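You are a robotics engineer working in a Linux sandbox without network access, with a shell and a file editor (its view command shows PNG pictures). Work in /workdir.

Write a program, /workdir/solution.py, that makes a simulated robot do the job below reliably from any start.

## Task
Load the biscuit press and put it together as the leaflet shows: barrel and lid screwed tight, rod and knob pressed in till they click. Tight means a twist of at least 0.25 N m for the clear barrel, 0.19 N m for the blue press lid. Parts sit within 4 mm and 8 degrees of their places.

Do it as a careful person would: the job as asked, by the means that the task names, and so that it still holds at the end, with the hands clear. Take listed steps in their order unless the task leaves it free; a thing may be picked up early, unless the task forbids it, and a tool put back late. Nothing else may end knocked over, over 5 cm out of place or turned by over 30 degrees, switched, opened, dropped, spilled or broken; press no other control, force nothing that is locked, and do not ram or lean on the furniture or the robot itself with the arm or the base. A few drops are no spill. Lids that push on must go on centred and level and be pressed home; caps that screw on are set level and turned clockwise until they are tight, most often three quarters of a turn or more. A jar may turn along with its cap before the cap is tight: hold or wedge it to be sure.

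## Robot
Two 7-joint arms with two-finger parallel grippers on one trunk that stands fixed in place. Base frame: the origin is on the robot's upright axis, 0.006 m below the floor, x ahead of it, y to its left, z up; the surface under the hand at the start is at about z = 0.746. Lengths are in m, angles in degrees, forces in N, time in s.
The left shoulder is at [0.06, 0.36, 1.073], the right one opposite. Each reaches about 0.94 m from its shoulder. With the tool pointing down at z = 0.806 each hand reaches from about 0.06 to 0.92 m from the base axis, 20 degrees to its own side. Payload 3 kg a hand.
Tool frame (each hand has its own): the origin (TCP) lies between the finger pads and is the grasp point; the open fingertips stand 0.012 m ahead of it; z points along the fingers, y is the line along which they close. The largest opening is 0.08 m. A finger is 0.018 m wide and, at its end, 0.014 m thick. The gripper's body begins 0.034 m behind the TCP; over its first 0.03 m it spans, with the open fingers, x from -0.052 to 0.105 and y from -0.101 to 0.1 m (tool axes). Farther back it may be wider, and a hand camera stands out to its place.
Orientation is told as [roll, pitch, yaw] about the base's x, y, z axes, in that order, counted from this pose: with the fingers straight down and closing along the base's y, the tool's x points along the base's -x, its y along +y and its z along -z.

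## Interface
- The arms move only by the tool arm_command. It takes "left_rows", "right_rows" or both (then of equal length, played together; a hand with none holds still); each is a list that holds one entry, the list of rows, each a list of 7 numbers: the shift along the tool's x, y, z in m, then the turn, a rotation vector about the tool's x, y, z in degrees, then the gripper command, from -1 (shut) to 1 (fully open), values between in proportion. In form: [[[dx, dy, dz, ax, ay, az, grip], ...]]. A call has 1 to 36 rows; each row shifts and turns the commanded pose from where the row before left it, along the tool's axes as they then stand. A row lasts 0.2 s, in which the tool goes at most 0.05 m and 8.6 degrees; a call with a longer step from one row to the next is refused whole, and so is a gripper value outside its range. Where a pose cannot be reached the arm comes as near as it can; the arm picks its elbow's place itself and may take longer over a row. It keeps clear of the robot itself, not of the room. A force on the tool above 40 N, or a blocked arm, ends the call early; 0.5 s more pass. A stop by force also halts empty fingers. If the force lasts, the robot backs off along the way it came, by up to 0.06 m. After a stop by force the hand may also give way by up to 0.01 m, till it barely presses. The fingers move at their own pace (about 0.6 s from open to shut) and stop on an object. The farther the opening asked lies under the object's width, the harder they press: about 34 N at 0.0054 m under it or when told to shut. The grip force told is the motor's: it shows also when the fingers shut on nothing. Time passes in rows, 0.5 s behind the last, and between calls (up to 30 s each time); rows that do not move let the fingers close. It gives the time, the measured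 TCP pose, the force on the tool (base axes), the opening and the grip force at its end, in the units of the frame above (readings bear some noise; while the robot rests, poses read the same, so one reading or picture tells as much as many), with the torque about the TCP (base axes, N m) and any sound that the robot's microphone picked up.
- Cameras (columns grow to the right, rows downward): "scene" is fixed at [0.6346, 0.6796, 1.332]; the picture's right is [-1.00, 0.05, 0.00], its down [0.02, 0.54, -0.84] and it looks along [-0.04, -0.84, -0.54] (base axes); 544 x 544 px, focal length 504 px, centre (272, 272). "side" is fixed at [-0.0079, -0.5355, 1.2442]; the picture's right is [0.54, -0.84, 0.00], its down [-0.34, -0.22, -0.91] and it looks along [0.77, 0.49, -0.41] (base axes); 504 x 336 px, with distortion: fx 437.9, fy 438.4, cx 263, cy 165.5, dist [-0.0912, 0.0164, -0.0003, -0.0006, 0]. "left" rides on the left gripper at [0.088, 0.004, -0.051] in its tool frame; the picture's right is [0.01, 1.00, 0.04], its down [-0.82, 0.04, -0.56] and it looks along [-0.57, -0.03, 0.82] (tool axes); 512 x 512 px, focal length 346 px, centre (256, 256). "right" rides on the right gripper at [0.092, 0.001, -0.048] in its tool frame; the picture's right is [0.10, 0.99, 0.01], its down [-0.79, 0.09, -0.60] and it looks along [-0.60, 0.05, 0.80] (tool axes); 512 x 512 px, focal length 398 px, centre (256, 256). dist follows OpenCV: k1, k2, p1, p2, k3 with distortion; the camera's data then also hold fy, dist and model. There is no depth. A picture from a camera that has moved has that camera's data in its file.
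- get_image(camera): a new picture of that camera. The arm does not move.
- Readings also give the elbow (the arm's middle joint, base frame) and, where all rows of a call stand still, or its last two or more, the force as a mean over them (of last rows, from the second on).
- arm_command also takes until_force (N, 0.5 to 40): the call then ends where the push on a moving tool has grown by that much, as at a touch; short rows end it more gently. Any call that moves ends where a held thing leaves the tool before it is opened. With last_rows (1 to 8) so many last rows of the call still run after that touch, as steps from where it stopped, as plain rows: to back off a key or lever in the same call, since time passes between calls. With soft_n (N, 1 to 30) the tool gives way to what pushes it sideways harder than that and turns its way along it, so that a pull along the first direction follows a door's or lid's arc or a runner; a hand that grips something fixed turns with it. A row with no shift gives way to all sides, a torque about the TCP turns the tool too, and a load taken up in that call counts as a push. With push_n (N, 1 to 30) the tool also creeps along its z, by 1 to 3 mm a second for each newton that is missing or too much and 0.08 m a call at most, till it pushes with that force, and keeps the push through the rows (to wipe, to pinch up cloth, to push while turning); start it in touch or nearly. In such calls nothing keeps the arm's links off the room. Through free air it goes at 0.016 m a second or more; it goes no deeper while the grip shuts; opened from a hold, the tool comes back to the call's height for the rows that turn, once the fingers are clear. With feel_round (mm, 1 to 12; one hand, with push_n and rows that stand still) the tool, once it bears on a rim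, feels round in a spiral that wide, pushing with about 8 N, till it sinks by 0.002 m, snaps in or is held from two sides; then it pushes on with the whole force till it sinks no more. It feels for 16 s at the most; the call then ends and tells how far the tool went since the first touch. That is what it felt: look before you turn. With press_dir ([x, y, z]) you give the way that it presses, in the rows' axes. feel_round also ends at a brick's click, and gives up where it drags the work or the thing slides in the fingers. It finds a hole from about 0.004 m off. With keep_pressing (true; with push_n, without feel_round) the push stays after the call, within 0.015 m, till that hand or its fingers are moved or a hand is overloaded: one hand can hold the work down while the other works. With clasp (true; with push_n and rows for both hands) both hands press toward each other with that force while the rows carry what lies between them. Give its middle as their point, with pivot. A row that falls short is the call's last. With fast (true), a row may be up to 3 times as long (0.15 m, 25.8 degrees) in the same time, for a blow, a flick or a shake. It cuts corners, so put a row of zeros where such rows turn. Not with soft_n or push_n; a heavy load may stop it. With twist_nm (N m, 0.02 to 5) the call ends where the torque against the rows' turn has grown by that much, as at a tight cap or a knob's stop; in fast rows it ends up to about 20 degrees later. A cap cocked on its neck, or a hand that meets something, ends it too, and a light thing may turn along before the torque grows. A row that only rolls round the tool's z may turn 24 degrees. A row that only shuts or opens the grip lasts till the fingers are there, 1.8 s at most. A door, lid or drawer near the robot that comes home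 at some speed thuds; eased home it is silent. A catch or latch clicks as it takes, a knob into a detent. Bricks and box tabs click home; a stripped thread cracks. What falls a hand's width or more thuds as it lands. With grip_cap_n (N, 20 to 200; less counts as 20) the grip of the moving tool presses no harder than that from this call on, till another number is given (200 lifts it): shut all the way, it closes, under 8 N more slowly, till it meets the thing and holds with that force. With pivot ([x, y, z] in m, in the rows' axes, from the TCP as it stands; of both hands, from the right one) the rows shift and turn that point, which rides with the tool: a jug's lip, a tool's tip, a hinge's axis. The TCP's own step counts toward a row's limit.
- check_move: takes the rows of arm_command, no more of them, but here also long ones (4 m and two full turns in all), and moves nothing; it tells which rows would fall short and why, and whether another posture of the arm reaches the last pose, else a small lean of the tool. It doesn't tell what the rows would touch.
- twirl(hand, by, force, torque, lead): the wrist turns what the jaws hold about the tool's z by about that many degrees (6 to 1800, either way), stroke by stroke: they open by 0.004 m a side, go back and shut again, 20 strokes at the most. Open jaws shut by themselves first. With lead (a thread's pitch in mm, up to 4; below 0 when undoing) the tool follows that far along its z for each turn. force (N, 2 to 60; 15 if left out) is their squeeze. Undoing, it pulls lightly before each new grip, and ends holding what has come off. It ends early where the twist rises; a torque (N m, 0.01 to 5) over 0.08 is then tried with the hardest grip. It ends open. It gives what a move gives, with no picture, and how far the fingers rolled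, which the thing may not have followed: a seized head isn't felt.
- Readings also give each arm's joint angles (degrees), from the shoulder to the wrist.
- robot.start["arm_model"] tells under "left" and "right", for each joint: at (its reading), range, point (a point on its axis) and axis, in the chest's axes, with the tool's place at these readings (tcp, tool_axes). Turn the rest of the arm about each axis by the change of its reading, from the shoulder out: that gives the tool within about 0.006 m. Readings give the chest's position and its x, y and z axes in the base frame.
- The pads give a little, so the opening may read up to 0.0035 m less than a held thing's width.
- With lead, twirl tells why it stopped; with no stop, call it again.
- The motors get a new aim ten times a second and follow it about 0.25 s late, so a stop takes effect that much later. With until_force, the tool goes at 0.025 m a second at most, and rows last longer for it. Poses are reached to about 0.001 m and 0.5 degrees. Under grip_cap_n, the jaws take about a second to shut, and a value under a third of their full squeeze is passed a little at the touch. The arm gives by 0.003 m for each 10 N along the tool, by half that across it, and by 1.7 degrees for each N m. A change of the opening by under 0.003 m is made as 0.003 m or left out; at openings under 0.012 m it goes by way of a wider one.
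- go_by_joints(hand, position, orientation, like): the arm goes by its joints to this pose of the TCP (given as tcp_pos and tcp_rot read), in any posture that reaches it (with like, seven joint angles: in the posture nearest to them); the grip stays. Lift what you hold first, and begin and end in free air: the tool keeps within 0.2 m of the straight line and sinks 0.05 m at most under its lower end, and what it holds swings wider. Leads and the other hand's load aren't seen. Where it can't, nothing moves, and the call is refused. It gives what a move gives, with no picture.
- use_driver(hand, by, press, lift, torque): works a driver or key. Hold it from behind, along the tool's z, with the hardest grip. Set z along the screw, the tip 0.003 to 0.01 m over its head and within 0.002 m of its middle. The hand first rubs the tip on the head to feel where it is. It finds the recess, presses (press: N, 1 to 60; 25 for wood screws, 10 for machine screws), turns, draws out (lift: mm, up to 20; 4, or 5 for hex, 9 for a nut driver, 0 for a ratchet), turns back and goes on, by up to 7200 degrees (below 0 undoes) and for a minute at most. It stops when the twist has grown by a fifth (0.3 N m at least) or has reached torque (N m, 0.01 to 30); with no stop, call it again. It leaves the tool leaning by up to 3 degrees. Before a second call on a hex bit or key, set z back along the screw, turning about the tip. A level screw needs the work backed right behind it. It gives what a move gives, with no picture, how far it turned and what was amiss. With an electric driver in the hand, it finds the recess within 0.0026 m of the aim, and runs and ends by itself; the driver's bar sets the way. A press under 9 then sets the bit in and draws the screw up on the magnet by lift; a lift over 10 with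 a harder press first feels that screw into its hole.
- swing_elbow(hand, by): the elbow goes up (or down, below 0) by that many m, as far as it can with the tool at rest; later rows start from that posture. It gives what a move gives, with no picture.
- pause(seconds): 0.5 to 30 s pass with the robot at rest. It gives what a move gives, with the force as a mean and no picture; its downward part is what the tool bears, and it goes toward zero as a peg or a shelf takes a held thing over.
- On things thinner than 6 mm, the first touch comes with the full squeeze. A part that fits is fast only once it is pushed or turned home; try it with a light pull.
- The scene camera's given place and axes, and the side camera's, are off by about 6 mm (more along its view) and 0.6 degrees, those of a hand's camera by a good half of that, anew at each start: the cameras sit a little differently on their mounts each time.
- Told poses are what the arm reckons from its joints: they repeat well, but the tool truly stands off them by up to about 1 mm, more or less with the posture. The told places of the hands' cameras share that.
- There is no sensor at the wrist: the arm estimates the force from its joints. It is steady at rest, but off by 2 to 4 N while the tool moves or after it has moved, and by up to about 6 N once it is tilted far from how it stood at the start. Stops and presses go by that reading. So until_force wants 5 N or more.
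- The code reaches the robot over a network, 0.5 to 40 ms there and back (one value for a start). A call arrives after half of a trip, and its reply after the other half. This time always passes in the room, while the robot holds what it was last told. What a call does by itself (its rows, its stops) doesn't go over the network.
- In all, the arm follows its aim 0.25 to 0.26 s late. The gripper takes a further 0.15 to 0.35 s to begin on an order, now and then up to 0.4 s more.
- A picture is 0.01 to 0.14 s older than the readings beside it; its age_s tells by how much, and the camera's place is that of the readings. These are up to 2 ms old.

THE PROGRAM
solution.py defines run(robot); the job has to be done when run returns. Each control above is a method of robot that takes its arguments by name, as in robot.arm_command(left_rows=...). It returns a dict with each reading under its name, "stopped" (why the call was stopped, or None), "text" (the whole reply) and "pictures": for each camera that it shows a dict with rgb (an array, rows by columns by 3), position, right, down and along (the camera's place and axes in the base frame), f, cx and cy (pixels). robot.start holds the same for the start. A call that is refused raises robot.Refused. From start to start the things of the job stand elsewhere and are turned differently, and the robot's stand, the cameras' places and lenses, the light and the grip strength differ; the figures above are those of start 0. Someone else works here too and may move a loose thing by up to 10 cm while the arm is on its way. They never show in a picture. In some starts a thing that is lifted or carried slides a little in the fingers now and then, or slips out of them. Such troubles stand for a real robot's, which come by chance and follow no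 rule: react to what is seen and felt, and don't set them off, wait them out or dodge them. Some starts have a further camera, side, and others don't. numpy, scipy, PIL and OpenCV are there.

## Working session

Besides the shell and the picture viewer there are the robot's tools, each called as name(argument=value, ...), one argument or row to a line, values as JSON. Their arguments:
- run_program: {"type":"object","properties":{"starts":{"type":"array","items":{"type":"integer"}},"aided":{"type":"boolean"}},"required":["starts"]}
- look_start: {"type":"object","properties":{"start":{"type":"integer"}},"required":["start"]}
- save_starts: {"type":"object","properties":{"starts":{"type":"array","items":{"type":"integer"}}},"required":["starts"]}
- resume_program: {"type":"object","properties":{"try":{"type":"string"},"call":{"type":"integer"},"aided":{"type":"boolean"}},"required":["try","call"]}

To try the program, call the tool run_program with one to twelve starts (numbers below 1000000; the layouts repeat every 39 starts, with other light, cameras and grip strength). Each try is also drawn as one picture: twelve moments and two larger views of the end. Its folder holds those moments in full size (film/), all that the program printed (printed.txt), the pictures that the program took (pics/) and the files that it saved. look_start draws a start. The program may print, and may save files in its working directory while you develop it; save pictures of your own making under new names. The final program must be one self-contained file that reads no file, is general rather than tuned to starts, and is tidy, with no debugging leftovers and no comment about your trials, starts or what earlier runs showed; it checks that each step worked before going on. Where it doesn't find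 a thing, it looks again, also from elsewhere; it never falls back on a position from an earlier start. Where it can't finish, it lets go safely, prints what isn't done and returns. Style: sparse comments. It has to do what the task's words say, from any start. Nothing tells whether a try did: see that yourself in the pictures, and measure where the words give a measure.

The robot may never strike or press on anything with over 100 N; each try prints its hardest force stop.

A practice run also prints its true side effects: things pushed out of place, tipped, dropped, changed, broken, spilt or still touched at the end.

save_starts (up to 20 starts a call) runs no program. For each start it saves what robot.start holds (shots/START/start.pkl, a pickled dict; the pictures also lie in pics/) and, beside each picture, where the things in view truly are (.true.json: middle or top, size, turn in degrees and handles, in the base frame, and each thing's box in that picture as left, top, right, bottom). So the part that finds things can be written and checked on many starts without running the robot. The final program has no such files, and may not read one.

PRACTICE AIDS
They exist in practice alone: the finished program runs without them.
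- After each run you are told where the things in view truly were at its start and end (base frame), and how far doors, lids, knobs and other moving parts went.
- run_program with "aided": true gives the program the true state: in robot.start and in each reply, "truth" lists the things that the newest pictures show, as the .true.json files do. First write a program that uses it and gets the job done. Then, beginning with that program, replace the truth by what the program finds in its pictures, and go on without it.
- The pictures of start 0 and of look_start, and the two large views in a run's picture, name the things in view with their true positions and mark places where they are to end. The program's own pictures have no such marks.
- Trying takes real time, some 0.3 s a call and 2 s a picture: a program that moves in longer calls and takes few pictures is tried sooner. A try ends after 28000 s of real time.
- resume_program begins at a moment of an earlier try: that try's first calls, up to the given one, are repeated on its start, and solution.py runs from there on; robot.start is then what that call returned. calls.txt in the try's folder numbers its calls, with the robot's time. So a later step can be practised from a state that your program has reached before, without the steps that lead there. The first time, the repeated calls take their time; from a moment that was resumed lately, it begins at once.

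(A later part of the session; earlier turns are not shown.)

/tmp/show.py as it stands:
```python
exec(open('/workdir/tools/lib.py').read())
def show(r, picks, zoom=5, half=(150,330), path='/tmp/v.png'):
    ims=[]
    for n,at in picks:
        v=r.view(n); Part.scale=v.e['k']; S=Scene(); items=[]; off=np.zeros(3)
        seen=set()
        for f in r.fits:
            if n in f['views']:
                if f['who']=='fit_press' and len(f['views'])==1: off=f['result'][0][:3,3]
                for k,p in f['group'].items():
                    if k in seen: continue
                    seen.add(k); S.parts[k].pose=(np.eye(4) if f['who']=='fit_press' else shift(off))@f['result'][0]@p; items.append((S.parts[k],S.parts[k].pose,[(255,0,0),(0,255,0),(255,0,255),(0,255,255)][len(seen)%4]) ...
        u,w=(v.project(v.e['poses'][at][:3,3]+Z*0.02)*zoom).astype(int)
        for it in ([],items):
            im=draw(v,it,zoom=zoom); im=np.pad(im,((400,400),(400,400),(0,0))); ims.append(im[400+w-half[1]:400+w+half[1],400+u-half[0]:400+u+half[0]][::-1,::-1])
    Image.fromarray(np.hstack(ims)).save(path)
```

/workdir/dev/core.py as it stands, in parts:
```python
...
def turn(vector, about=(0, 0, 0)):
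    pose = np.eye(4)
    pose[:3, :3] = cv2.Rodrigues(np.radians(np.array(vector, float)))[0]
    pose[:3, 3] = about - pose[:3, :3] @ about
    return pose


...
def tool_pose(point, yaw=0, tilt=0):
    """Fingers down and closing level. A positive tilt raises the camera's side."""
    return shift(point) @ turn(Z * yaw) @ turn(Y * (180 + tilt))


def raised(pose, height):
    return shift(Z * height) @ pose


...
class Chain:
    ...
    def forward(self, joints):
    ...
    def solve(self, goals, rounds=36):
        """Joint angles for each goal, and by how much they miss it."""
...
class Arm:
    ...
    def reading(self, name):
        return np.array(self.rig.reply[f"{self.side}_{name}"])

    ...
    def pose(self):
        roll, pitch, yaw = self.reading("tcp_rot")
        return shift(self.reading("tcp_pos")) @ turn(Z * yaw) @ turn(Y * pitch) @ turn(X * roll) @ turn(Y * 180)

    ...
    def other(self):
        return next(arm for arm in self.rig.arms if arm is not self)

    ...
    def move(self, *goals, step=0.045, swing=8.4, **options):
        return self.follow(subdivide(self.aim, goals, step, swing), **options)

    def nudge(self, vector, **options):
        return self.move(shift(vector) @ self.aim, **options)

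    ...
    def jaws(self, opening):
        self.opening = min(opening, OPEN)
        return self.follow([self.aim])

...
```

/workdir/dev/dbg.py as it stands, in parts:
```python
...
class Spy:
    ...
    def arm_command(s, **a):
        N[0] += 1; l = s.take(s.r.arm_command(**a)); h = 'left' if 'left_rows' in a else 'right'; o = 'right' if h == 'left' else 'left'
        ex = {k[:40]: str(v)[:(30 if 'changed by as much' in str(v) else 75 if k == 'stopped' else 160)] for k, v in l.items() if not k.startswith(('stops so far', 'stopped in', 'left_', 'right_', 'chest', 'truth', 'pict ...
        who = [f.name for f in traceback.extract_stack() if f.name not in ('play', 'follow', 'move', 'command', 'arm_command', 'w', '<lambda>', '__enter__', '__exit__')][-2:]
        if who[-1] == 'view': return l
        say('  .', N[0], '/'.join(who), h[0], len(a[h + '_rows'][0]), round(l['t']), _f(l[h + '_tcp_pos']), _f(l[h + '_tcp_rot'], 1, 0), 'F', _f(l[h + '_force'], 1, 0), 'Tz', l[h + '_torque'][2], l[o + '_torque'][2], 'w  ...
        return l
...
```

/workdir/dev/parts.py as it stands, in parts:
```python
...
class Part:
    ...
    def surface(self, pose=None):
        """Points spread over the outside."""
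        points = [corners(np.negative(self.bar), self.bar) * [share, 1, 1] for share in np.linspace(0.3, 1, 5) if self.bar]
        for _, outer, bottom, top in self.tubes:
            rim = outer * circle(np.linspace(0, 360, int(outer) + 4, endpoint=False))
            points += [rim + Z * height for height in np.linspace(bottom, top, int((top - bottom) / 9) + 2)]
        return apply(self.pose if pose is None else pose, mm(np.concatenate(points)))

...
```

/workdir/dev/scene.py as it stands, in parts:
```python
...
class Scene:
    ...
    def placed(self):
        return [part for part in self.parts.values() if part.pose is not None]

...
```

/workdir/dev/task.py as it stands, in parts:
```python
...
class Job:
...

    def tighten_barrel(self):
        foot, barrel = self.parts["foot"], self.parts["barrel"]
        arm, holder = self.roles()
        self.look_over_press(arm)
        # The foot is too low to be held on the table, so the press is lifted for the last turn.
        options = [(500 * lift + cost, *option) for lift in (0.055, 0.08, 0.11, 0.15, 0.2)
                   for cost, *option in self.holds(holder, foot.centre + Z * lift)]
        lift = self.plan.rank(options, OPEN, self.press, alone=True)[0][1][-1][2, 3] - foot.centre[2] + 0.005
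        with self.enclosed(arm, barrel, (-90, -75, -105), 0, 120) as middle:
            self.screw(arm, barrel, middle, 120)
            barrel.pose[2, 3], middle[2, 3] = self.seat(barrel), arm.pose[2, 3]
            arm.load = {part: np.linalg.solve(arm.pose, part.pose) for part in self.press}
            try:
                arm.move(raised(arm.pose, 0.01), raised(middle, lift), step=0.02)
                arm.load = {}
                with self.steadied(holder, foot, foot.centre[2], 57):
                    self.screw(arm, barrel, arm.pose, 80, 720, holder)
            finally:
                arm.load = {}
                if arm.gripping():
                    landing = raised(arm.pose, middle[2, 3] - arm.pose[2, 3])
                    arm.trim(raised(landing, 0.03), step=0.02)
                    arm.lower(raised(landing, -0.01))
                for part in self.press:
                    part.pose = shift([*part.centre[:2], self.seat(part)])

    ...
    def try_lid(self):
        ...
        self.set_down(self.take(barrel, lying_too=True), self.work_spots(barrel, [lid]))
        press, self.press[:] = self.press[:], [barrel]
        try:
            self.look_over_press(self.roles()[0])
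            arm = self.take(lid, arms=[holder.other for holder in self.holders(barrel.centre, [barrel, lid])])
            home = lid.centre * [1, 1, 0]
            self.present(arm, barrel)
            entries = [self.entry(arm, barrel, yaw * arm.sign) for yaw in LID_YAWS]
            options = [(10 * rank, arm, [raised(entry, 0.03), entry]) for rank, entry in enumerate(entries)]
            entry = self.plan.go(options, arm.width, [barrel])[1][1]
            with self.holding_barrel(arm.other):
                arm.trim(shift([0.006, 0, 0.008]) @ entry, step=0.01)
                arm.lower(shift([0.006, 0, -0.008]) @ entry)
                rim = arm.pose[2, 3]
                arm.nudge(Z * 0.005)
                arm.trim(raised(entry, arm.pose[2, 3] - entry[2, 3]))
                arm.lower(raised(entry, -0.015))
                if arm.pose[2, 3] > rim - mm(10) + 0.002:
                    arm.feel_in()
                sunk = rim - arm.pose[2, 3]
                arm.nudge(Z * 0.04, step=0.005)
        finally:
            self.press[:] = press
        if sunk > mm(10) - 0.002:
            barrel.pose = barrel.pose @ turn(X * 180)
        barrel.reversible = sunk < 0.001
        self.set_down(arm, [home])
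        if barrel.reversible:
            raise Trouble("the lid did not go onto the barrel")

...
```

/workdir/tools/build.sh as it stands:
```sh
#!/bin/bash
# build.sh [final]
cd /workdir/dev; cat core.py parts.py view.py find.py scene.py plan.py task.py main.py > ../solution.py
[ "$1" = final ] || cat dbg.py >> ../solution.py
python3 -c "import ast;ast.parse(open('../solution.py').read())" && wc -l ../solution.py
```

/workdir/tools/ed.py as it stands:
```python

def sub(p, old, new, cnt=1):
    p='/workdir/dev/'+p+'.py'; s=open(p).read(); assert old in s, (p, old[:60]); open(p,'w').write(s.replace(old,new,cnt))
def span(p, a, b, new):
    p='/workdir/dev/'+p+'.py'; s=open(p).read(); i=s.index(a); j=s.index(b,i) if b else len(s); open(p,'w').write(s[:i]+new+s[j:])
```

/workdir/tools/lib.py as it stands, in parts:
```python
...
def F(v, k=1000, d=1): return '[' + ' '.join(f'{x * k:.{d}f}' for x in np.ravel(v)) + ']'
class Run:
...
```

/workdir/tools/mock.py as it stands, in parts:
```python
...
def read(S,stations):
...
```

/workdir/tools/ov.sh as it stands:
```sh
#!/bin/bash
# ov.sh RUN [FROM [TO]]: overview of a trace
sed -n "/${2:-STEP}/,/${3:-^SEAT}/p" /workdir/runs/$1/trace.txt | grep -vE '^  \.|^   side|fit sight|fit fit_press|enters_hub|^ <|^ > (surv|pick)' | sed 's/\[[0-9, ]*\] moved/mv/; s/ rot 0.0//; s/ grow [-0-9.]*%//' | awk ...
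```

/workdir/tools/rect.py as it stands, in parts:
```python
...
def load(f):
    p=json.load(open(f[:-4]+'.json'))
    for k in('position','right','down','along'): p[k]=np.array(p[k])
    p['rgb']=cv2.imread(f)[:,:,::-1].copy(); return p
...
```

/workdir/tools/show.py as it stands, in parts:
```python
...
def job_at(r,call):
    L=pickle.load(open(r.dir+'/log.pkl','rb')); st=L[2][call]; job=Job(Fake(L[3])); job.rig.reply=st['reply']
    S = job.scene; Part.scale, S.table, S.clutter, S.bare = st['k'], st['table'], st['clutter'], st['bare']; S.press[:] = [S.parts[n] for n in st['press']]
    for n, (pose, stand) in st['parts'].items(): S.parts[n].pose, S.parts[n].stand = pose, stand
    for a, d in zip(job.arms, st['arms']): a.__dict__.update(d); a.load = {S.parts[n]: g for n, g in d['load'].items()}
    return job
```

```bash
cd /workdir && awk '/> try_lid/,/FAILED/' runs/059_start165/trace.txt | head -75 | cut -c1-210 | tail -48
```

```text
  . 251 reach/trim r 7 322 [682.7 -172.6 758.7] [0 43 -45] F [1 -1 1] Tz -0.13 -0.24 w 75.4 0.1  
  . 252 grip/jaws r 1 324 [682.7 -172.5 758.3] [0 43 -45] F [1 -1 1] Tz -0.11 -0.24 w 59.3 40.9  
  . 253 pick/nudge r 3 325 [681.8 -172.4 788.0] [0 43 -45] F [-2 -1 0] Tz -0.26 -0.25 w 59.3 41.2  
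  . 254 travel/travel r 12 328 [588.7 -131.1 793.2] [0 43 -105] F [1 1 3] Tz -0.07 -0.32 w 59.3 41.4  
  . 255 go/travel r 11 330 [480.4 -81.4 893.9] [0 43 -105] F [1 2 2] Tz -0.06 -0.29 w 59.3 41.2  
  . 256 go/travel l 18 335 [572.6 -16.1 938.6] [0 -25 -145] F [-2 -0 0] Tz -0.19 -0.06 w 80.0 0.2  
  . 259 go/travel l 6 338 [516.7 28.0 938.8] [-0 -25 -108] F [0 1 -0] Tz -0.43 0.02 w 80.0 0.0  
  . 262 go/travel l 6 340 [442.2 27.3 937.9] [-0 -26 -70] F [-2 2 0] Tz -0.35 0.02 w 80.0 0.0  
  fit fit_press barrel [258, 261, 264] moved [-0.2 0.3 0.0] rot 0.0 err [0.2 -0.0 0.1] tilt 0  score 0.56 0.56
   side 258 [0.0 0.4 -0.3] 0.52
   side 261 [-0.0 0.5 -0.5] 0.51
   side 264 [0.0 0.3 -0.5] 0.56
  . 265 gripping/squeeze r 2 342 [480.5 -81.3 893.6] [0 43 -105] F [1 0 3] Tz 0.03 -0.35 w 59.3 41.3  
  . 266 gripping/squeeze r 2 343 [480.5 -81.3 893.6] [0 43 -105] F [1 0 3] Tz 0.03 -0.35 w 59.3 40.8  
  . 267 gripping/squeeze r 2 344 [480.5 -81.3 893.6] [0 43 -105] F [1 0 3] Tz 0.04 -0.35 w 59.3 40.9  
  fit refined barrel [258, 261, 264] moved [-0.0 -0.2 -0.1] rot 0.0 err [0.1 -0.2 -0.0] tilt 0  score 0.57 0.56
  fit sight lid [258, 261, 264] moved [-0.4 -0.2 -0.1] rot -0.1 err [0.2 -0.0 -0.1] tilt 0  score 0.71 0.73
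  SIGHT lid shift [0.2 -0.1 -0.1] turn [-0.2 0.3 -0.2] relerr [-0.4 -0.1 0.3] blind [-0.6 -0.1 0.4] tilt 0
  . 270 park/travel l 13 352 [422.5 430.8 1090.3] [0 22 0] F [-0 -1 -1] Tz -0.22 -0.13 w 80.0 0.0  
  . 271 go/travel r 6 353 [482.1 -81.9 893.9] [-0 43 -68] F [1 -0 2] Tz -0.04 -0.15 w 59.3 41.1  
  . 272 go/travel l 18 358 [463.5 11.8 824.1] [3 83 103] F [-2 2 0] Tz -0.33 -0.03 w 80.0 0.0  
   side 274 [-0.0 -0.2 -0.0] 0.56
  . 275 try_lid/steadied l 3 360 [472.3 -36.9 818.7] [1 83 101] F [-1 2 -2] Tz -0.62 -0.03 w 80.0 0.1  
  . 276 reach/trim l 8 362 [479.5 -75.3 812.9] [0 83 100] F [-2 2 0] Tz -0.35 -0.03 w 80.0 0.1  
  . 277 grip/jaws l 1 363 [479.2 -75.4 813.0] [1 83 101] F [-3 2 -1] Tz -0.38 -0.03 w 49.0 40.9  
  . 278 try_lid/trim r 3 364 [487.1 -82.0 871.3] [-0 43 -68] F [-1 -0 1] Tz -0.12 -0.47 w 59.3 41.2  
  . 279 lower/trim r 8 366 [487.3 -81.8 864.0] [-0 43 -68] F [0 -1 2] Tz -0.13 -0.63 w 59.3 40.8 !! {'stopped': 'stopped in row 7 (right hand):'} 
  . 280 lower/nudge r 3 368 [487.2 -82.0 863.9] [-0 42 -68] F [1 1 10] Tz -0.12 -0.61 w 59.3 41.2  
  . 281 lower/nudge r 1 368 [487.1 -81.9 864.0] [-0 42 -68] F [0 -1 3] Tz -0.12 -0.6 w 59.3 41.1  
  . 282 try_lid/nudge r 1 369 [487.0 -81.9 868.9] [-0 42 -68] F [-1 -1 1] Tz -0.26 -0.68 w 59.3 40.7  
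  . 283 try_lid/trim r 1 370 [480.8 -81.5 869.0] [-0 43 -68] F [-1 -0 1] Tz -0.19 -0.61 w 59.3 40.8  
  . 284 lower/trim r 11 372 [480.9 -81.8 860.8] [-0 43 -68] F [-1 -0 2] Tz -0.08 -0.42 w 59.3 41.3 !! {'stopped': 'stopped in row 7 (right hand):'} 
  . 285 lower/nudge r 3 373 [480.9 -81.9 860.8] [-0 43 -68] F [-4 -1 10] Tz -0.1 -0.41 w 59.3 40.6  
  . 286 lower/nudge r 1 373 [480.8 -81.8 860.8] [-0 43 -68] F [-1 0 2] Tz -0.08 -0.45 w 59.3 40.9  
  . 287 try_lid/feel_in r 10 390 [482.7 -80.1 861.2] [-1 43 -71] F [-9 -3 12] Tz 0.01 -0.53 w 59.1 39.7 !! {'the right tool went since the first touc': '[0.0018, 0.0017, 0.0003]'} 
  . 288 try_lid/nudge r 8 393 [480.8 -82.0 881.3] [-1 42 -72] F [-1 -0 -0] Tz -0.18 -0.59 w 58.7 37.3 !! {'stopped': 'stopped in row 8 (right hand): the force on the tool passed its limit at 46'} 
  . 289 steadied/jaws l 1 394 [480.4 -78.5 826.6] [-2 85 98] F [-2 3 -1] Tz -0.5 -0.19 w 80.0 0.1  
  . 290 try_lid/steadied l 5 395 [464.2 10.7 835.6] [-3 85 97] F [-1 1 -2] Tz -0.52 -0.19 w 80.0 0.0  
 > set_down 290 right 
  . 291 go/travel r 17 399 [686.1 -175.6 861.0] [0 43 -75] F [-1 -0 3] Tz -0.15 -0.49 w 59.1 39.3 !! {'stopped': 'stopped in row 16 (right hand): the force on the tool passed its limit at 5'} 
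 < set_down 291 TROUBLE the right arm stopped on its way
 < try_lid 291 TROUBLE the right arm stopped on its way
FAILED 291 screw in the barrel Trouble('the right arm stopped on its way') ['fit_barrel', 'try_lid', 'set_down', 'go', 'travel']
 > try_lid 413
 < try_lid 413 TROUBLE the barrel is not to be seen
FAILED 413 screw in the barrel Trouble('the barrel is not to be seen') ['fit_barrel', 'try_lid', 'take']
 > try_lid 523
 > pick 523 barrel  
```

```bash
cd /workdir && awk '/> try_lid/,/FAILED/' runs/059_start164/trace.txt | grep -A22 " 290 " | head -24 | cut -c1-190; echo; for f in runs/04[4-9]*/trace.txt runs/05*/trace.txt; do awk '/^ > try_lid/{on=1; k=0; fi=0} on&&/try_lid\/nudge/{k++; if(k==1) rim=pz; if(k==2){printf "%s sunk %.1f fi %d dz %.1f %s\n", substr(FILENAME,6,12), rim-pz, fi, $9-pz, ($0 ~ /stopped/); on=0}} on&&/feel_in/{fi=1} /^  \./{pz=$9+0}' $f; done | awk '{printf "%s|", $0} NR%3==0{print ""}'
```

```text
  . 290 try_lid/steadied r 3 400 [376.8 -66.2 817.6] [12 88 -88] F [0 1 2] Tz -0.14 -0.18 w 80.0 0.1  
  . 291 reach/trim r 8 402 [382.6 -26.8 817.7] [-7 88 -107] F [1 -0 1] Tz -0.07 -0.19 w 80.0 0.1  
  . 292 grip/jaws r 1 404 [382.6 -26.7 817.9] [-8 88 -108] F [1 -0 1] Tz -0.06 -0.17 w 50.0 25.9  
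  . 293 try_lid/trim l 3 405 [390.6 -21.2 877.8] [0 42 68] F [1 0 4] Tz -0.12 -0.08 w 60.7 26.0  
  . 294 lower/trim l 8 407 [390.6 -21.5 870.3] [0 42 68] F [2 0 6] Tz -0.1 -0.11 w 60.5 26.0 !! {'stopped': 'stopped in row 5 (left hand): '} 
  . 295 lower/nudge l 3 408 [391.0 -21.5 870.1] [0 42 68] F [1 2 11] Tz 0.0 -0.12 w 60.5 26.1  
  . 296 lower/nudge l 1 409 [390.4 -20.7 870.3] [0 42 68] F [2 -0 5] Tz -0.09 -0.09 w 60.5 26.1  
  . 297 try_lid/nudge l 1 409 [390.2 -21.0 875.3] [0 42 68] F [1 1 3] Tz 0.03 -0.09 w 60.5 25.8  
  . 298 try_lid/trim l 1 410 [384.3 -21.4 876.0] [-0 41 68] F [2 -1 2] Tz -0.25 -0.06 w 60.5 25.7  
  . 299 lower/trim l 11 412 [384.5 -21.2 866.1] [0 42 68] F [3 0 0] Tz -0.12 -0.06 w 60.7 25.5 !! {'stopped': 'stopped in row 7 (left hand): '} 
  . 300 lower/nudge l 3 413 [384.5 -21.7 865.4] [0 42 68] F [2 0 5] Tz -0.13 -0.06 w 60.7 26.4  
  . 301 lower/nudge l 1 414 [384.4 -21.2 866.2] [0 42 68] F [2 0 1] Tz -0.11 -0.1 w 60.7 26.1  
  . 302 try_lid/feel_in l 10 431 [382.5 -23.0 865.3] [-0 42 67] F [7 3 11] Tz -0.07 -0.09 w 60.5 25.8 !! {'the left tool went since the first touch': '[-0.002, -0.0014, -0.0001]'} 
  . 303 try_lid/nudge l 8 433 [379.1 -23.9 894.0] [0 41 67] F [8 0 -24] Tz -0.05 -0.15 w 59.4 23.5  
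  . 304 steadied/jaws r 1 436 [381.4 -24.6 830.2] [58 88 -42] F [-0 3 2] Tz -0.32 -0.2 w 80.0 0.0  
  . 305 try_lid/steadied r 5 437 [367.2 -115.7 821.2] [-8 88 -108] F [0 1 0] Tz -0.16 -0.23 w 80.0 0.1  
 > set_down 305 left 
  . 306 go/travel l 23 443 [521.6 306.7 794.5] [0 42 60] F [2 1 6] Tz -0.37 -0.11 w 59.6 23.0  
  . 307 lower/trim l 17 445 [521.7 306.9 779.7] [0 42 60] F [1 -0 4] Tz -0.06 -0.11 w 59.6 23.2 !! {'stopped': 'stopped in row 10 (left hand):'} 
  . 308 lower/nudge l 3 446 [521.5 306.9 779.7] [0 42 60] F [-3 -1 12] Tz -0.13 -0.1 w 59.6 23.2  
  . 309 lower/nudge l 1 447 [521.5 306.8 779.7] [0 42 60] F [-0 -1 4] Tz -0.06 -0.1 w 59.6 23.4  
  . 310 release/jaws l 1 448 [521.5 306.8 779.7] [0 42 60] F [-1 -1 4] Tz -0.07 -0.13 w 73.5 0.0  
  . 311 release/nudge l 3 450 [521.5 306.2 819.2] [0 42 60] F [-1 -1 3] Tz -0.02 -0.12 w 73.5 0.0  

044_start138 sunk 9.7 fi 0 dz 39.9 0|044_start138 sunk 10.1 fi 0 dz 39.7 0|044_start143 sunk 7.6 fi 1 dz 40.4 0|
044_start146 sunk 9.8 fi 0 dz 39.2 0|044_start147 sunk 8.7 fi 1 dz 40.3 0|044_start148 sunk 10.3 fi 1 dz 37.0 0|
044_start149 sunk 2.8 fi 1 dz 37.6 0|046_start143 sunk 9.7 fi 0 dz 40.8 0|046_start146 sunk 10.5 fi 0 dz 40.2 0|
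046_start147 sunk 9.7 fi 1 dz 40.3 0|046_start150 sunk 11.3 fi 0 dz 40.5 0|046_start151 sunk 2.5 fi 1 dz 37.4 0|
046_start152 sunk 10.4 fi 0 dz 40.6 0|047_start150 sunk 10.9 fi 0 dz 40.2 0|047_start152 sunk 10.3 fi 0 dz 40.0 0|
047_start153 sunk 4.4 fi 1 dz 36.9 0|047_start154 sunk 10.2 fi 0 dz 40.2 0|047_start155 sunk 4.8 fi 1 dz 38.2 0|
047_start156 sunk 10.6 fi 0 dz 39.9 0|053_start154 sunk 11.1 fi 1 dz 39.6 0|053_start158 sunk 9.7 fi 1 dz 39.6 0|
053_start160 sunk 10.8 fi 1 dz 40.8 0|053_start161 sunk 9.6 fi 0 dz 39.9 0|053_start162 sunk 3.8 fi 1 dz 37.0 0|
055_start163 sunk 3.0 fi 1 dz 37.8 0|059_start164 sunk 5.0 fi 1 dz 28.7 0|059_start165 sunk 2.8 fi 1 dz 20.1 1|
059_start166 sunk 4.4 fi 1 dz 39.7 0|059_start166 sunk 10.1 fi 0 dz 40.0 0|059_start167 sunk 3.9 fi 1 dz 37.4 0|
059_start168 sunk 5.6 fi 1 dz 37.1 0|059_start169 sunk 5.2 fi 1 dz 37.0 0|059_start170 sunk 10.2 fi 1 dz 39.8 0|
059_start171 sunk 10.9 fi 0 dz 40.1 0|
```

```bash
cd /workdir && python3 - <<'EOF'
exec(open('/workdir/tools/ed.py').read())
sub('task', """            options = [(10 * rank, arm, [raised(entry, 0.03), entry]) for rank, entry in enumerate(entries)]
""", """            options = [(10 * rank, arm, [raised(entry, 0.03), entry, turn(Z * 30, barrel.centre) @ entry])
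                       for rank, entry in enumerate(entries)]
""")
sub('task', """                arm.nudge(Z * 0.04, step=0.005)
        finally:""", """                self.unscrew(arm, barrel.centre)
        finally:""")
sub('task', """    def tighten_barrel(self):""", '''    def unscrew(self, arm, axis):
        """Lifts the held part off with a turn to the left. If its thread still holds, the other hand comes up too."""
        start = arm.aim = arm.pose
        level = arm.other.pose[2, 3]
        stroke = [turn(Z * angle, axis) @ raised(start, angle / 10000) for angle in range(0, 31, 5)]
        for _ in range(12):
            arm.move(*stroke)
            arm.nudge(Z * 0.012, step=0.003)
            if arm.other.pose[2, 3] < level + 0.004:
                return arm.nudge(Z * 0.03, step=0.005)
            arm.move(stroke[-1])
            arm.jaws(arm.width + 0.014)
            arm.move(*stroke[::-1])
            arm.jaws(0)

    def tighten_barrel(self):''')
sub('dbg', "'w %.1f' % (1e3 * l[h + '_gripper_width'])", "*(['oz %.1f' % (1e3 * l[o + '_tcp_pos'][2])] if l[o + '_finger_force'] > 5 else []), 'w %.1f' % (1e3 * l[h + '_gripper_width'])")
EOF
bash tools/build.sh; grep STEP runs/059_start165/trace.txt | head -4;  for s in 166 168 169 171; do grep FAILED runs/059_start$s/trace.txt | cut -c1-220; done
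```

```text
2062 ../solution.py
STEP 0 look over the table
STEP 109 stand the foot
STEP 168 lay in the star disc
STEP 218 screw in the barrel
FAILED 249 screw in the barrel Trouble("something is in the fingers' way") ['fit_barrel', 'try_lid', 'take', 'pick', 'reach']
FAILED 444 screw in the barrel Trouble('the barrel is not where it was seen') ['fit_barrel', 'add', 'insert', 'take', 'pick', 'locate']
FAILED 121 stand the foot Trouble('the foot is not where it was seen') ['stand_foot', 'take', 'pick', 'locate']
FAILED 356 screw in the barrel Cramped('there is no free way for the hand') ['fit_barrel', 'try_lid', 'set_down', 'go']
FAILED 512 screw in the barrel Slipped('the lid slipped out of the fingers') ['fit_barrel', 'try_lid', 'take', 'pick', 'nudge', 'move', 'follow', 'check_load']
FAILED 643 screw in the barrel Slipped('the barrel slipped out of the fingers') ['fit_barrel', 'try_lid', 'set_down', 'go', 'travel', 'follow', 'check_load']
FAILED 850 screw in the barrel Slipped('the barrel slipped out of the fingers') ['fit_barrel', 'add', 'insert', 'take', 'pick', 'nudge', 'move', 'follow', 'check_load']
FAILED 1262 screw on the lid Slipped('the lid slipped out of the fingers') ['fit_lid', 'add', 'insert', 'present', 'go', 'travel', 'travel', 'follow', 'check_load']
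FAILED 1391 screw on the lid Slipped('the lid slipped out of the fingers') ['fit_lid', 'add', 'insert', 'present', 'go', 'travel', 'travel', 'follow', 'check_load']
FAILED 149 stand the foot Trouble('the foot is not where it was put') ['stand_foot', 'calibrate']
FAILED 121 stand the foot Trouble('the foot is not where it was seen') ['stand_foot', 'take', 'pick', 'locate']
FAILED 613 load the dough Slipped('the dough slipped out of the fingers') ['add', 'insert', 'present', 'go', 'travel', 'follow', 'check_load']
FAILED 967 screw on the lid Slipped('the lid slipped out of the fingers') ['fit_lid', 'add', 'insert', 'present', 'go', 'travel', 'travel', 'follow', 'check_load']
```

```bash
cd /workdir && echo "059_start165 218 only 1" > resume.txt; W=190 bash tools/ov.sh 059_start166 "STEP 2.. screw" "STEP .* load" | head -30; grep -B6 "FAILED 249" runs/059_start166/trace.txt | head -4 | cut -c1-190
```

```text
STEP 214 screw in the barrel
 > try_lid 214
  fit locate barrel mv [-1.6 1.8 0.2] rot 0.4 err [-0.4 -1.0 0.7] tilt 90 score 0.42 0.40
 > set_down 225 left 
  fit locate lid mv [-1.6 -1.7 -0.1] err [-1.3 -1.2 0.6] tilt 0 score 0.88 0.89
FAILED 249 screw in the barrel Trouble("something is in the fingers' way") ['fit_barrel', 'try_lid', 'take', 'pick', 'reach']
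   presence foot 0.72/1 barrel 0.47/1 dough 0.69/1 piston 0.72/4 rod 0.38/1 lid 0.81/2 collar 0.67/1 handle 0.61/1 knob 0.66/2
   press err [1.5 -0.6 0.3] score 0.72
STEP 358 screw in the barrel
 > try_lid 358
  fit locate barrel mv [0.2 -0.2 -0.1] err [-0.5 -0.2 0.3] tilt 0 score 0.52 0.52
 > set_down 368 right 
  fit locate lid mv [0.9 0.4 -0.4] err [-0.4 -0.8 0.3] tilt 0 score 0.77 0.68
  SIGHT lid shift [-0.3 0.5 0.1] turn [0.1 0.3 0.1] relerr [-0.2 -1.3 0.6] blind [0.1 -1.8 0.5] tilt 0
 > set_down 430 right 
  fit locate barrel mv [-0.2 3.1 0.5] err [33.3 47.3 27.1] tilt 90 score 0.00 0.00
FAILED 444 screw in the barrel Trouble('the barrel is not where it was seen') ['fit_barrel', 'add', 'insert', 'take', 'pick', 'locate']
   presence foot 0.71/2 barrel 0.06/62 dough 0.70/1 piston 0.71/4 rod 0.39/1 lid 0.71/1 collar 0.68/1 handle 0.60/1 knob 0.66/2
   spot barrel [372 -125 754] z0.0 0 score 0.36 rival 0.24 err [-3 0 0] tilt 90
   press err [1.5 -3.1 0.3] score 0.68
STEP 555 screw in the barrel
 > try_lid 555
  fit locate barrel mv [0.1 0.8 0.7] rot -0.3 err [-0.5 0.5 1.2] tilt 90 score 0.49 0.51
 > set_down 565 right 
  fit locate lid mv [1.0 0.9 0.3] err [1.3 -0.3 1.0](old) tilt 0 score 0.82 0.79
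  SIGHT lid shift [-0.2 0.2 0.0] turn [-0.0 0.4 -0.0]
 > set_down 625 right 
  fit locate barrel mv [-0.3 -0.0 -0.0] err [0.2 -0.5 0.5](old) tilt 180 score 0.60 0.63
 > set_down 643 left
  fit locate barrel mv [0.2 1.2 0.4] rot 0.4 err [0.3 -0.8 0.9] tilt 90 score 0.48 0.50
  . 246 go/travel l 1 330 [654.4 -165.9 783.6] [-0 43 180] F [1 2 1] Tz -0.24 0.1 w 62.6 0.1  
  . 247 reach/trim l 7 331 [654.9 -166.2 781.7] [-0 43 180] F [2 -0 2] Tz -0.05 0.14 w 62.6 0.1 !! {'stopped': 'stopped in row 3 (left hand): the arm was blocked; the commanded pose is no', 
  . 248 reach/trim l 7 332 [660.1 -168.4 784.7] [1 44 -179] F [1 1 -0] Tz -0.22 0.23 w 62.6 0.0 !! {'stopped': 'stopped in row 4 (left hand): the arm was blocked (forearm on something out', 
  . 249 pick/reach l 1 333 [654.1 -165.8 781.9] [-0 43 180] F [2 2 3] Tz -0.24 0.23 w 62.6 0.1 !! {'the left forearm leant on something, up ': '', 'hardest press of base, trunk or arm so f':
```

resume_program(
  try="059_start165",
  call=218,
  aided=true,
)

```text
start 165: the program ran to its end; ended at 665 s after 228 calls; force stops 1, the hardest at 40 N; side effects: none; picture: runs/060_start165/film.png
truly, at the start (base frame, m): press foot middle [0.694, 0.067, 0.75], turned 82.0 degrees; star disc middle [0.576, 0.15, 0.771], turned 134.0 degrees; chilled dough log middle [0.682, 0.232, 0.779], turned 58.0 degrees; white piston middle [0.785, -0.213, 0.752], turned 108.0 degrees; red dosing collar middle [0.785, -0.017, 0.747], turned -122.0 degrees; black cross handle middle [0.591, -0.11, 0.746], turned 147.0 degrees; clear barrel middle [0.683, -0.051, 0.762], turned -141.0 degrees; piston rod middle [0.596, 0.079, 0.79], turned -128.0 degrees; blue press lid middle [0.681, -0.171, 0.751], turned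 -85.0 degrees; blue end knob middle [0.498, 0.002, 0.747], turned -98.0 degrees; red lollipop middle [0.65, 0.329, 0.777], turned -98.0 degrees; biscuit fence middle [0.593, 0.357, 0.762], turned -98.0 degrees; biscuit tree middle [0.66, 0.401, 0.778], turned -98.0 degrees; parts holder middle [0.584, 0.119, 0.753], turned -73.0 degrees; biscuit rack middle [0.63, 0.403, 0.746], turned -98.0 degrees; biscuit fence middle [0.607, 0.456, 0.762], turned -98.0 degrees
truly, at the end (base frame, m): press foot middle [0.415, 0.001, 0.75], turned 93.0 degrees; star disc middle [0.416, 0.002, 0.751], turned 10.0 degrees; chilled dough log middle [0.682, 0.232, 0.779], turned 58.0 degrees; white piston middle [0.785, -0.213, 0.752], turned 108.0 degrees; red dosing collar middle [0.785, -0.017, 0.747], turned -122.0 degrees; black cross handle middle [0.591, -0.11, 0.746], turned 147.0 degrees; clear barrel middle [0.415, 0.001, 0.806], turned -30.0 degrees; piston rod middle [0.596, 0.079, 0.79], turned -128.0 degrees; blue press lid middle [0.681, -0.169, 0.751], turned -91.0 degrees; blue end knob middle [0.498, 0.002, 0.747], turned -98.0 degrees; biscuit chimney middle [0.518, 0.492, 0.757], turned -71.0 degrees; biscuit fence middle [0.593, 0.357, 0.762], turned -98.0 degrees; biscuit fence middle [0.607, 0.456, 0.762], turned -98.0 degrees; red lollipop middle [0.65, 0.329, 0.777], turned -98.0 degrees; biscuit tree middle [0.66, 0.401, 0.778], turned -98.0 degrees; biscuit rack middle [0.63, 0.403, 0.746], turned -98.0 degrees
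```

```bash
cd /workdir && grep -E "feel_in|unscrew|limit" runs/060_start165/trace.txt | cut -c1-220; echo; grep -E "^  \. 24[4-9]" runs/059_start166/trace.txt | cut -c1-520;  grep -E "^  \. 4(2[6-9]|3[0-6])" runs/059_start166/trace.txt | cut -c1-200; grep -l "leant\|blocked" runs/0[456]*/trace.txt
```

```text
  . 287 try_lid/feel_in r 10 392 [478.5 -83.7 860.4] [-0 43 -68] F [-1 1 10] Tz -0.1 -0.44 oz 812.4 w 59.1 40.3 !! {'the right tool went since the first touc': '[-0.0021, -0.0002, -0.0031]'} 
  . 288 try_lid/unscrew r 7 394 [481.5 -85.9 860.5] [-1 42 -42] F [3 -5 -0] Tz -1.41 0.68 oz 812.4 w 58.7 38.5  
  . 289 unscrew/nudge r 4 395 [479.0 -84.2 872.1] [-1 43 -39] F [-1 -1 -1] Tz -0.29 -0.48 oz 812.6 w 58.7 38.6  
  . 290 unscrew/nudge r 6 397 [479.4 -83.9 902.7] [-1 43 -39] F [-1 -1 -0] Tz -0.29 -0.48 oz 812.6 w 58.7 38.6  

  . 246 go/travel l 1 330 [654.4 -165.9 783.6] [-0 43 180] F [1 2 1] Tz -0.24 0.1 w 62.6 0.1  
  . 247 reach/trim l 7 331 [654.9 -166.2 781.7] [-0 43 180] F [2 -0 2] Tz -0.05 0.14 w 62.6 0.1 !! {'stopped': 'stopped in row 3 (left hand): the arm was blocked; the commanded pose is no', 'the left forearm leant on something, up ': ''} 
  . 248 reach/trim l 7 332 [660.1 -168.4 784.7] [1 44 -179] F [1 1 -0] Tz -0.22 0.23 w 62.6 0.0 !! {'stopped': 'stopped in row 4 (left hand): the arm was blocked (forearm on something out', 'the left forearm leant on something, up ': '', 'hardest press of base, trunk or arm so f': '44 N'} 
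  . 249 pick/reach l 1 333 [654.1 -165.8 781.9] [-0 43 180] F [2 2 3] Tz -0.24 0.23 w 62.6 0.1 !! {'the left forearm leant on something, up ': '', 'hardest press of base, trunk or arm so f': '44 N'} 
  . 426 lower/nudge r 1 532 [409.0 -83.4 844.6] [0 43 -68] F [-0 -1 -1] Tz 0.17 0.0 w 56.8 27.9 !! {'hardest press of base, trunk or arm so f': '44 N'} 
  . 427 try_lid/feel_in r 10 549 [411.8 -82.2 844.9] [0 43 -69] F [-5 -0 3] Tz -0.25 -0.15 w 56.8 27.6 !! {'the right tool went since the first touc': '[0.0026, 0.0011, -0.0001]', 'hardest press of ba
  . 428 try_lid/nudge r 8 552 [413.6 -82.5 884.6] [1 43 -68] F [-0 1 -2] Tz -0.12 0.0 w 56.8 27.7 !! {'hardest press of base, trunk or arm so f': '44 N'} 
  . 429 steadied/jaws l 1 553 [408.6 -77.2 800.3] [0 83 90] F [-0 -0 -2] Tz -0.03 0.09 w 79.5 0.1 !! {'hardest press of base, trunk or arm so f': '44 N'} 
  . 430 try_lid/steadied l 5 554 [408.7 12.0 811.4] [0 83 90] F [-0 1 -1] Tz -0.05 0.03 w 79.5 0.1 !! {'hardest press of base, trunk or arm so f': '44 N'} 
  . 431 go/travel r 14 558 [496.8 -249.9 780.0] [0 43 -60] F [-1 0 -1] Tz 0.08 0.1 w 56.8 27.7 !! {'hardest press of base, trunk or arm so f': '44 N'} 
  . 432 lower/trim r 17 562 [496.8 -250.4 750.7] [0 43 -60] F [-0 -1 0] Tz 0.12 0.09 w 56.8 27.8 !! {'stopped': 'stopped in row 17 (right hand)', 'hardest press of base, trunk or arm so f': '44 N'} 
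  . 433 lower/nudge r 3 563 [496.9 -250.5 750.4] [1 43 -60] F [-3 -1 9] Tz 0.18 0.1 w 56.8 27.7 !! {'hardest press of base, trunk or arm so f': '44 N'} 
  . 434 lower/nudge r 1 564 [496.9 -250.4 750.6] [0 43 -60] F [-1 1 0] Tz 0.08 0.07 w 56.8 27.5 !! {'hardest press of base, trunk or arm so f': '44 N'} 
  . 435 release/jaws r 1 565 [496.9 -250.4 750.6] [0 43 -60] F [-1 1 -0] Tz 0.06 0.08 w 70.7 0.1 !! {'hardest press of base, trunk or arm so f': '44 N'} 
  . 436 release/nudge r 3 566 [497.3 -250.1 790.6] [0 43 -60] F [-2 0 -2] Tz -0.23 0.08 w 70.7 0.1 !! {'hardest press of base, trunk or arm so f': '44 N'} 
runs/043_start138/trace.txt
runs/047_start154/trace.txt
runs/059_start166/trace.txt
runs/059_start170/trace.txt
```

```bash
cd /workdir && grep -h -m2 "leant\|blocked" runs/043_start138/trace.txt runs/047_start154/trace.txt runs/059_start170/trace.txt | cut -c1-330; grep -B1 -A1 "passed its" runs/060_start165/trace.txt runs/059_start164/trace.txt | cut -c1-220; awk '{for(i=1;i<=NF;i++) if($i=="F"){z=$(i+3); gsub(/\]/,"",z); if (z>22||z<-22) print substr($0,1,150)}}' runs/060_start165/trace.txt | head -5; grep -E "^  \. 4(1[2-9]|2[0-6])" runs/059_start166/trace.txt | cut -c1-130; ls runs/059_start166/film
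```

```text
  . 242 go/travel l 6 328 [463.2 111.7 853.7] [0 -28 -77] F [0 0 2] Tz -0.11 -0.2 w 80.1 0.0 !! {'stopped': 'stopped in row 6 (left hand): the arm was blocked (arm near the other arm);'} 
  . 377 reach/trim r 7 463 [820.3 -182.9 783.8] [-2 43 134] F [1 -2 -1] Tz -0.12 -0.01 w 72.9 0.1 !! {'stopped': 'stopped in row 6 (right hand): the arm was blocked (forearm on something ou', 'the right forearm leant on something, up': '', 'hardest press of base, trunk or arm so f': '45 N'} 
  . 378 reach/trim r 6 464 [822.0 -180.9 784.1] [-2 43 134] F [1 -1 -1] Tz -0.23 -0.04 w 72.9 0.1 !! {'stopped': 'stopped in row 5 (right hand): the arm was blocked (forearm on something ou', 'the right forearm leant on something, up': '', 'hardest press of base, trunk or arm so f': '47 N'} 
  . 902 reach/trim r 5 1394 [634.2 -53.5 749.4] [0 -0 -45] F [2 1 2] Tz 0.14 0.0 w 39.2 0.1 !! {'the right forearm leant on something, up': ''} 
runs/059_start164/trace.txt-  . 123 reach/trim r 7 136 [299.6 186.3 760.2] [0 -0 15] F [0 0 0] Tz 0.03 -0.21 w 79.8 0.1  
runs/059_start164/trace.txt:  . 124 grip/jaws r 1 137 [299.5 186.0 760.2] [0 0 15] F [0 2 0] Tz -0.07 -0.17 w 62.2 25.6 !! {'stopped': 'stopped in row 1 (right hand): the force on the tool passed its limit at 40'} 
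runs/059_start164/trace.txt-  . 125 pick/nudge r 3 138 [299.1 185.9 790.3] [0 0 15] F [-1 1 -4] Tz -0.02 -0.19 w 62.2 26.0  
  . 219 park/travel r 18 269 [431.8 -425.5 1095.1] [0 18 -0] F [-0 -0 -0] Tz -0.05 -0.32 w 0.0 32.0  
  . 229 pick/nudge r 3 283 [655.0 -71.9 796.5] [-0 0 40] F [-0 1 -0] Tz 0.05 -0.34 w 49.7 41.0  
  . 230 go/travel r 19 291 [484.5 -79.8 855.1] [150 90 151] F [-2 -3 -2] Tz -0.54 -0.16 w 49.7 40.7  
  . 235 release/nudge r 3 299 [483.0 -79.7 864.5] [92 90 92] F [-1 -3 -0] Tz -0.56 -0.2 w 63.7 0.0  
  . 243 park/travel r 12 313 [431.4 -424.6 1096.6] [-0 18 -0] F [-1 0 -0] Tz -0.11 -0.18 w 79.6 0.0  
  . 412 go/travel l 18 516 [409.5 11.1 811.6] [2 83 91] F [-1 -1 -1] Tz 0.01 -0.03 w 79.5 0.1 !! {'hardest press of base, trunk or
  . 415 try_lid/steadied l 3 518 [409.7 -38.4 806.2] [0 83 90] F [0 1 -3] Tz -0.07 -0.24 w 79.5 0.1 !! {'hardest press of base, tr
  . 416 reach/trim l 8 521 [409.0 -77.4 800.7] [0 83 90] F [-1 0 -2] Tz -0.05 -0.09 w 79.5 0.0 !! {'hardest press of base, trunk o
  . 417 grip/jaws l 1 522 [408.9 -77.4 800.3] [0 83 90] F [-0 1 -1] Tz -0.02 -0.1 w 46.6 27.4 !! {'hardest press of base, trunk or
  . 418 try_lid/trim r 3 523 [415.7 -82.6 857.6] [1 43 -68] F [-1 -1 -2] Tz -0.09 -0.02 w 56.8 27.9 !! {'hardest press of base, tr
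  . 419 lower/trim r 9 525 [415.6 -82.8 849.4] [-0 43 -68] F [-1 1 -2] Tz 0.05 -0.04 w 56.8 27.5 !! {'stopped': 'stopped in row 7 
  . 420 lower/nudge r 3 526 [415.6 -82.8 849.2] [-0 43 -68] F [-2 -0 7] Tz 0.31 -0.16 w 56.8 27.6 !! {'hardest press of base, trun
  . 421 lower/nudge r 1 527 [414.7 -83.0 849.3] [-0 43 -68] F [-1 -1 -2] Tz -0.22 -0.07 w 56.8 28.3 !! {'hardest press of base, tr
  . 422 try_lid/nudge r 1 528 [414.5 -83.2 854.3] [0 43 -68] F [-0 1 -1] Tz -0.09 -0.06 w 56.8 28.3 !! {'hardest press of base, tr
  . 423 try_lid/trim r 1 529 [409.3 -82.9 854.0] [0 43 -68] F [0 -0 -3] Tz 0.09 -0.06 w 56.8 28.2 !! {'hardest press of base, trun
  . 424 lower/trim r 10 530 [409.3 -83.5 844.6] [0 43 -68] F [-1 -0 -2] Tz 0.16 0.04 w 56.8 28.0 !! {'stopped': 'stopped in row 7 
  . 425 lower/nudge r 3 532 [409.1 -83.3 844.6] [0 43 -68] F [-2 -1 8] Tz 0.16 0.0 w 56.8 28.0 !! {'hardest press of base, trunk o
  . 426 lower/nudge r 1 532 [409.0 -83.4 844.6] [0 43 -68] F [-0 -1 -1] Tz 0.17 0.0 w 56.8 27.9 !! {'hardest press of base, trunk 
00_0s.png
01_48s.png
02_117s.png
03_193s.png
04_312s.png
05_430s.png
06_697s.png
07_914s.png
08_1126s.png
09_1388s.png
10_1622s.png
11_1845s.png
```

```bash
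cd /workdir && ls runs/059_start170/film | tr '\n' ' '; grep -E "^  \. (89[0-9]|90[0-6])" runs/059_start170/trace.txt | cut -c1-230; grep -rn "leant" runs/059_start170/*.txt | cut -c1-100 | head -3; ls runs/059_start170; python3 -c "
from PIL import Image
import glob
a=Image.open(sorted(glob.glob('runs/059_start170/film/*'))[10]); b=Image.open('runs/059_start166/film/04_312s.png'); print(a.size,b.size)
c=Image.new('RGB',(a.width+b.width,a.height)); c.paste(a,(0,0)); c.paste(b,(a.width,0)); c.save('/tmp/m.png')"
```

```text
00_0s.png 01_36s.png 02_117s.png 03_168s.png 04_263s.png 05_372s.png 06_570s.png 07_792s.png 08_981s.png 09_1147s.png 10_1414s.png 11_1505s.png   . 891 go/travel l 6 1377 [431.5 95.5 1014.3] [0 -28 -70] F [0 0 1] Tz 0.13 -0.13 w 79.9 0.1  
  . 894 park/travel l 13 1382 [426.9 426.3 1094.7] [0 19 0] F [1 -2 1] Tz -0.07 -0.06 w 79.9 0.0  
  . 895 go/travel r 17 1387 [636.6 -51.4 801.4] [0 0 45] F [0 1 0] Tz 0.07 0.03 w 79.9 0.0  
  . 898 locate/circle_round r 6 1390 [636.4 -52.3 801.8] [0 -0 -45] F [1 -0 -0] Tz 0.08 0.08 w 79.9 0.1  
  . 901 go/travel r 1 1392 [634.9 -52.9 774.3] [-0 0 -45] F [1 0 -0] Tz 0.14 -0.01 w 39.2 0.0  
  . 902 reach/trim r 5 1394 [634.2 -53.5 749.4] [0 -0 -45] F [2 1 2] Tz 0.14 0.0 w 39.2 0.1 !! {'the right forearm leant on something, up': ''} 
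  . 903 grip/jaws r 1 1395 [635.3 -52.9 750.3] [0 -0 -45] F [1 -1 1] Tz 0.16 0.01 w 23.0 36.1  
  . 904 pick/nudge r 3 1396 [634.4 -53.0 780.0] [0 -0 -45] F [1 1 -1] Tz 0.06 -0.1 w 23.0 36.0  
  . 905 go/travel r 29 1406 [473.0 -8.5 980.2] [0 0 75] F [1 -1 -0] Tz 0.09 -0.05 w 23.0 36.1  
  . 906 go/travel l 18 1410 [588.0 74.7 1047.3] [0 -28 -145] F [0 1 1] Tz 0.08 0.04 w 79.9 0.1  
runs/059_start170/trace.txt:795:  . 902 reach/trim r 5 1394 [634.2 -53.5 749.4] [0 -0 -45] F [2 1 2]
calls.txt
film
film.png
log.pkl
pics
printed.txt
solution.py
trace.txt
(640, 400) (640, 400)
```

View /tmp/m.png

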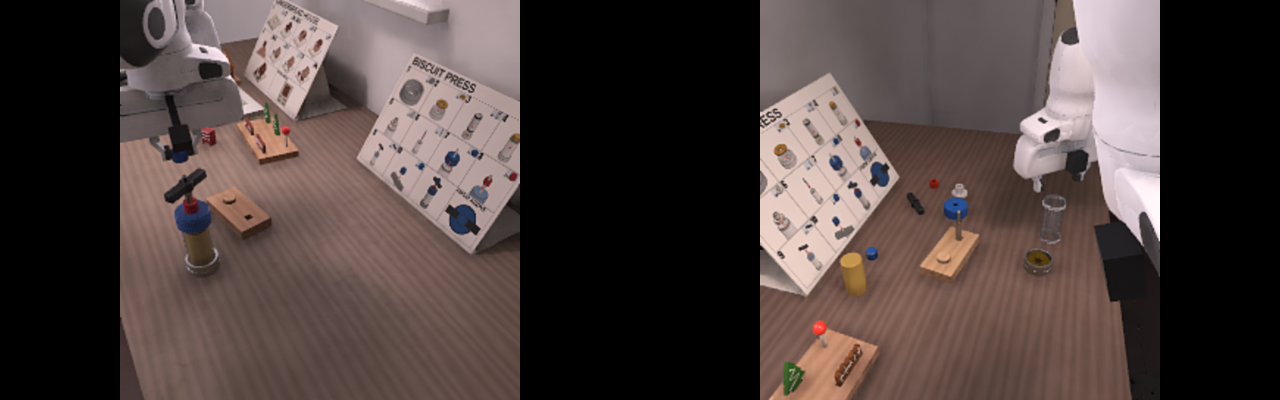

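```bash
cd /workdir && cat > /tmp/a.py <<'EOF'
exec(open('/workdir/tools/show.py').read())
for name,call,sd,p,yaw,tilt in [('059_start170',None,1,(634.2,-53.5,749.4),-45,0),('059_start166',249,0,(654.9,-166.2,781.7),180,43),('047_start154',None,1,(820.3,-182.9,783.8),135,43)]:
    r=Run(name); st=pickle.load(open(r.dir+'/log.pkl','rb'))[2]
    if call is None: call=max(k for k in st if k<(902 if '170' in name else 385))
    job=job_at(r,call); arm=job.arms[sd]
    j,m=arm.chain.solve(tool_pose(np.array(p)/1000,yaw,tilt)); t,pts,ax=arm.chain.forward(j)
    print(name,call,j.round(),arm.reading('joint angles') if call in(249,379) else '')
    if call in (249,379): t,pts,ax=arm.chain.forward(arm.reading('joint angles')[None])
    w=pts[0,5]; B=np.array([np.cross(ax[0,5],ax[0,4]),ax[0,5],ax[0,4]]); print(' wrist',w,'p4',pts[0,4],'axis6',ax[0,5])
    for part in job.scene.placed():
        s=part.surface(); d=np.linalg.norm(s-w,axis=1)
        if d.min()<0.2: print('  ',part.name,F((s[d.argmin()]-w)@B.T,d=0))
EOF
python3 /tmp/a.py
```

```text
059_start170 893 [[ 22.  46.   7. 101.  -9.  33.  79.]] 
 wrist [ 0.5609 -0.1021  0.9564] p4 [ 0.5609 -0.1021  0.9564] axis6 [-0.5523  0.8337  0.0001]
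   barrel [73 102 83]
   dough [86 106 98]
   piston [73 115 72]
   rod [33 122 9]
   lid [64 99 69]
   collar [58 114 52]
   handle [12 96 35]
059_start166 249 [[ 51.  60. -11.  77. -60.  24. -80.]] [ 59.1  61.6 -22.2  78.6 -45.1  19.5 -87. ]
 wrist [ 0.5172 -0.078   0.9375] p4 [ 0.5172 -0.078   0.9375] axis6 [ 0.7322 -0.0539  0.679 ]
   foot [-81 -149 -91]
   barrel [4 -112 -46]
   rod [-83 9 -143]
047_start154 379 [[ 30.  61. -17.  75. -45.  36. -76.]] [ 42.   63.4 -33.   80.2 -24.8  29.8 -85.4]
 wrist [ 0.6549 -0.1517  0.9451] p4 [ 0.6549 -0.1517  0.9451] axis6 [-0.5736  0.4558 -0.6807]
   dough [106 43 97]
   rod [28 120 29]
```

```bash
cd /workdir && cat > /tmp/a.py <<'EOF'
exec(open('/workdir/tools/show.py').read())
r=Run('059_start170'); job=job_at(r,893)
for arm in job.arms:
    print(arm.side, arm.chain.axes.round(2).tolist())
    for tilt,yaw,z in ((88,100,.81),(88,90,.81),(43,68,.86),(43,108,.86),(43,28,.86),(-28,-70,1.0),(-25,-145,.85)):
        j,m=arm.chain.solve(tool_pose([.48,0,z],yaw*arm.sign,tilt)); t,pts,ax=arm.chain.forward(j)
        print(tilt,yaw,j.round()[0],F(pts[0,5],d=0),F(-arm.sign*ax[0,5],1,2))
EOF
python3 /tmp/a.py
```

```text
left [[0.0, 0.0, -1.0], [0.19, 0.98, 0.0], [-0.28, 0.06, -0.96], [0.27, 0.96, -0.02], [-0.84, 0.24, 0.49], [0.28, 0.96, 0.0], [-0.0, -0.0, 1.0]]
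88 100 [ -5.  43.  27. 130. 113.  68.   1.] [443 200 905] [0.98 0.17 0.02]
88 90 [ -6.  45.  27. 126. 100.  67.   8.] [468 204 904] [0.99 -0.00 0.14]
43 68 [  9.  24.  24. 127.  58.  40.  50.] [455 117 1050] [0.39 -0.76 0.52]
43 108 [ 27.  19.  14. 131. 112.  19.  40.] [398 70 1057] [0.87 -0.21 0.44]
43 28 [ 11.  33.  21. 109.  27.  66.  42.] [535 96 1056] [-0.09 -0.88 0.46]
-28 -70 [ 21.  -1.  20. 138.  38.  22. -62.] [361 99 1164] [-0.17 -0.89 0.42]
-25 -145 [  15.   26.   21.  120.   20.   46. -126.] [472 82 1059] [-0.27 -0.90 0.34]
right [[0.0, 0.0, 1.0], [-0.09, 1.0, 0.0], [0.14, 0.01, 0.99], [-0.15, 0.99, 0.01], [0.88, 0.14, -0.45], [-0.16, 0.99, 0.0], [-0.0, -0.0, -1.0]]
88 100 [ -5.  43.  27. 130. 113.  68.   1.] [443 -200 905] [0.98 -0.17 0.02]
88 90 [ -6.  45.  27. 126. 100.  67.   8.] [468 -204 904] [0.99 0.00 0.14]
43 68 [  9.  24.  24. 127.  58.  40.  50.] [455 -117 1050] [0.39 0.76 0.52]
43 108 [ 27.  19.  14. 131. 112.  19.  40.] [398 -70 1057] [0.87 0.21 0.44]
43 28 [ 11.  33.  21. 109.  27.  66.  42.] [535 -96 1056] [-0.09 0.89 0.46]
-28 -70 [ 21.  -1.  20. 138.  38.  22. -62.] [361 -99 1164] [-0.17 0.89 0.42]
-25 -145 [  15.   26.   21.  120.   20.   46. -126.] [473 -82 1059] [-0.27 0.90 0.34]
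```

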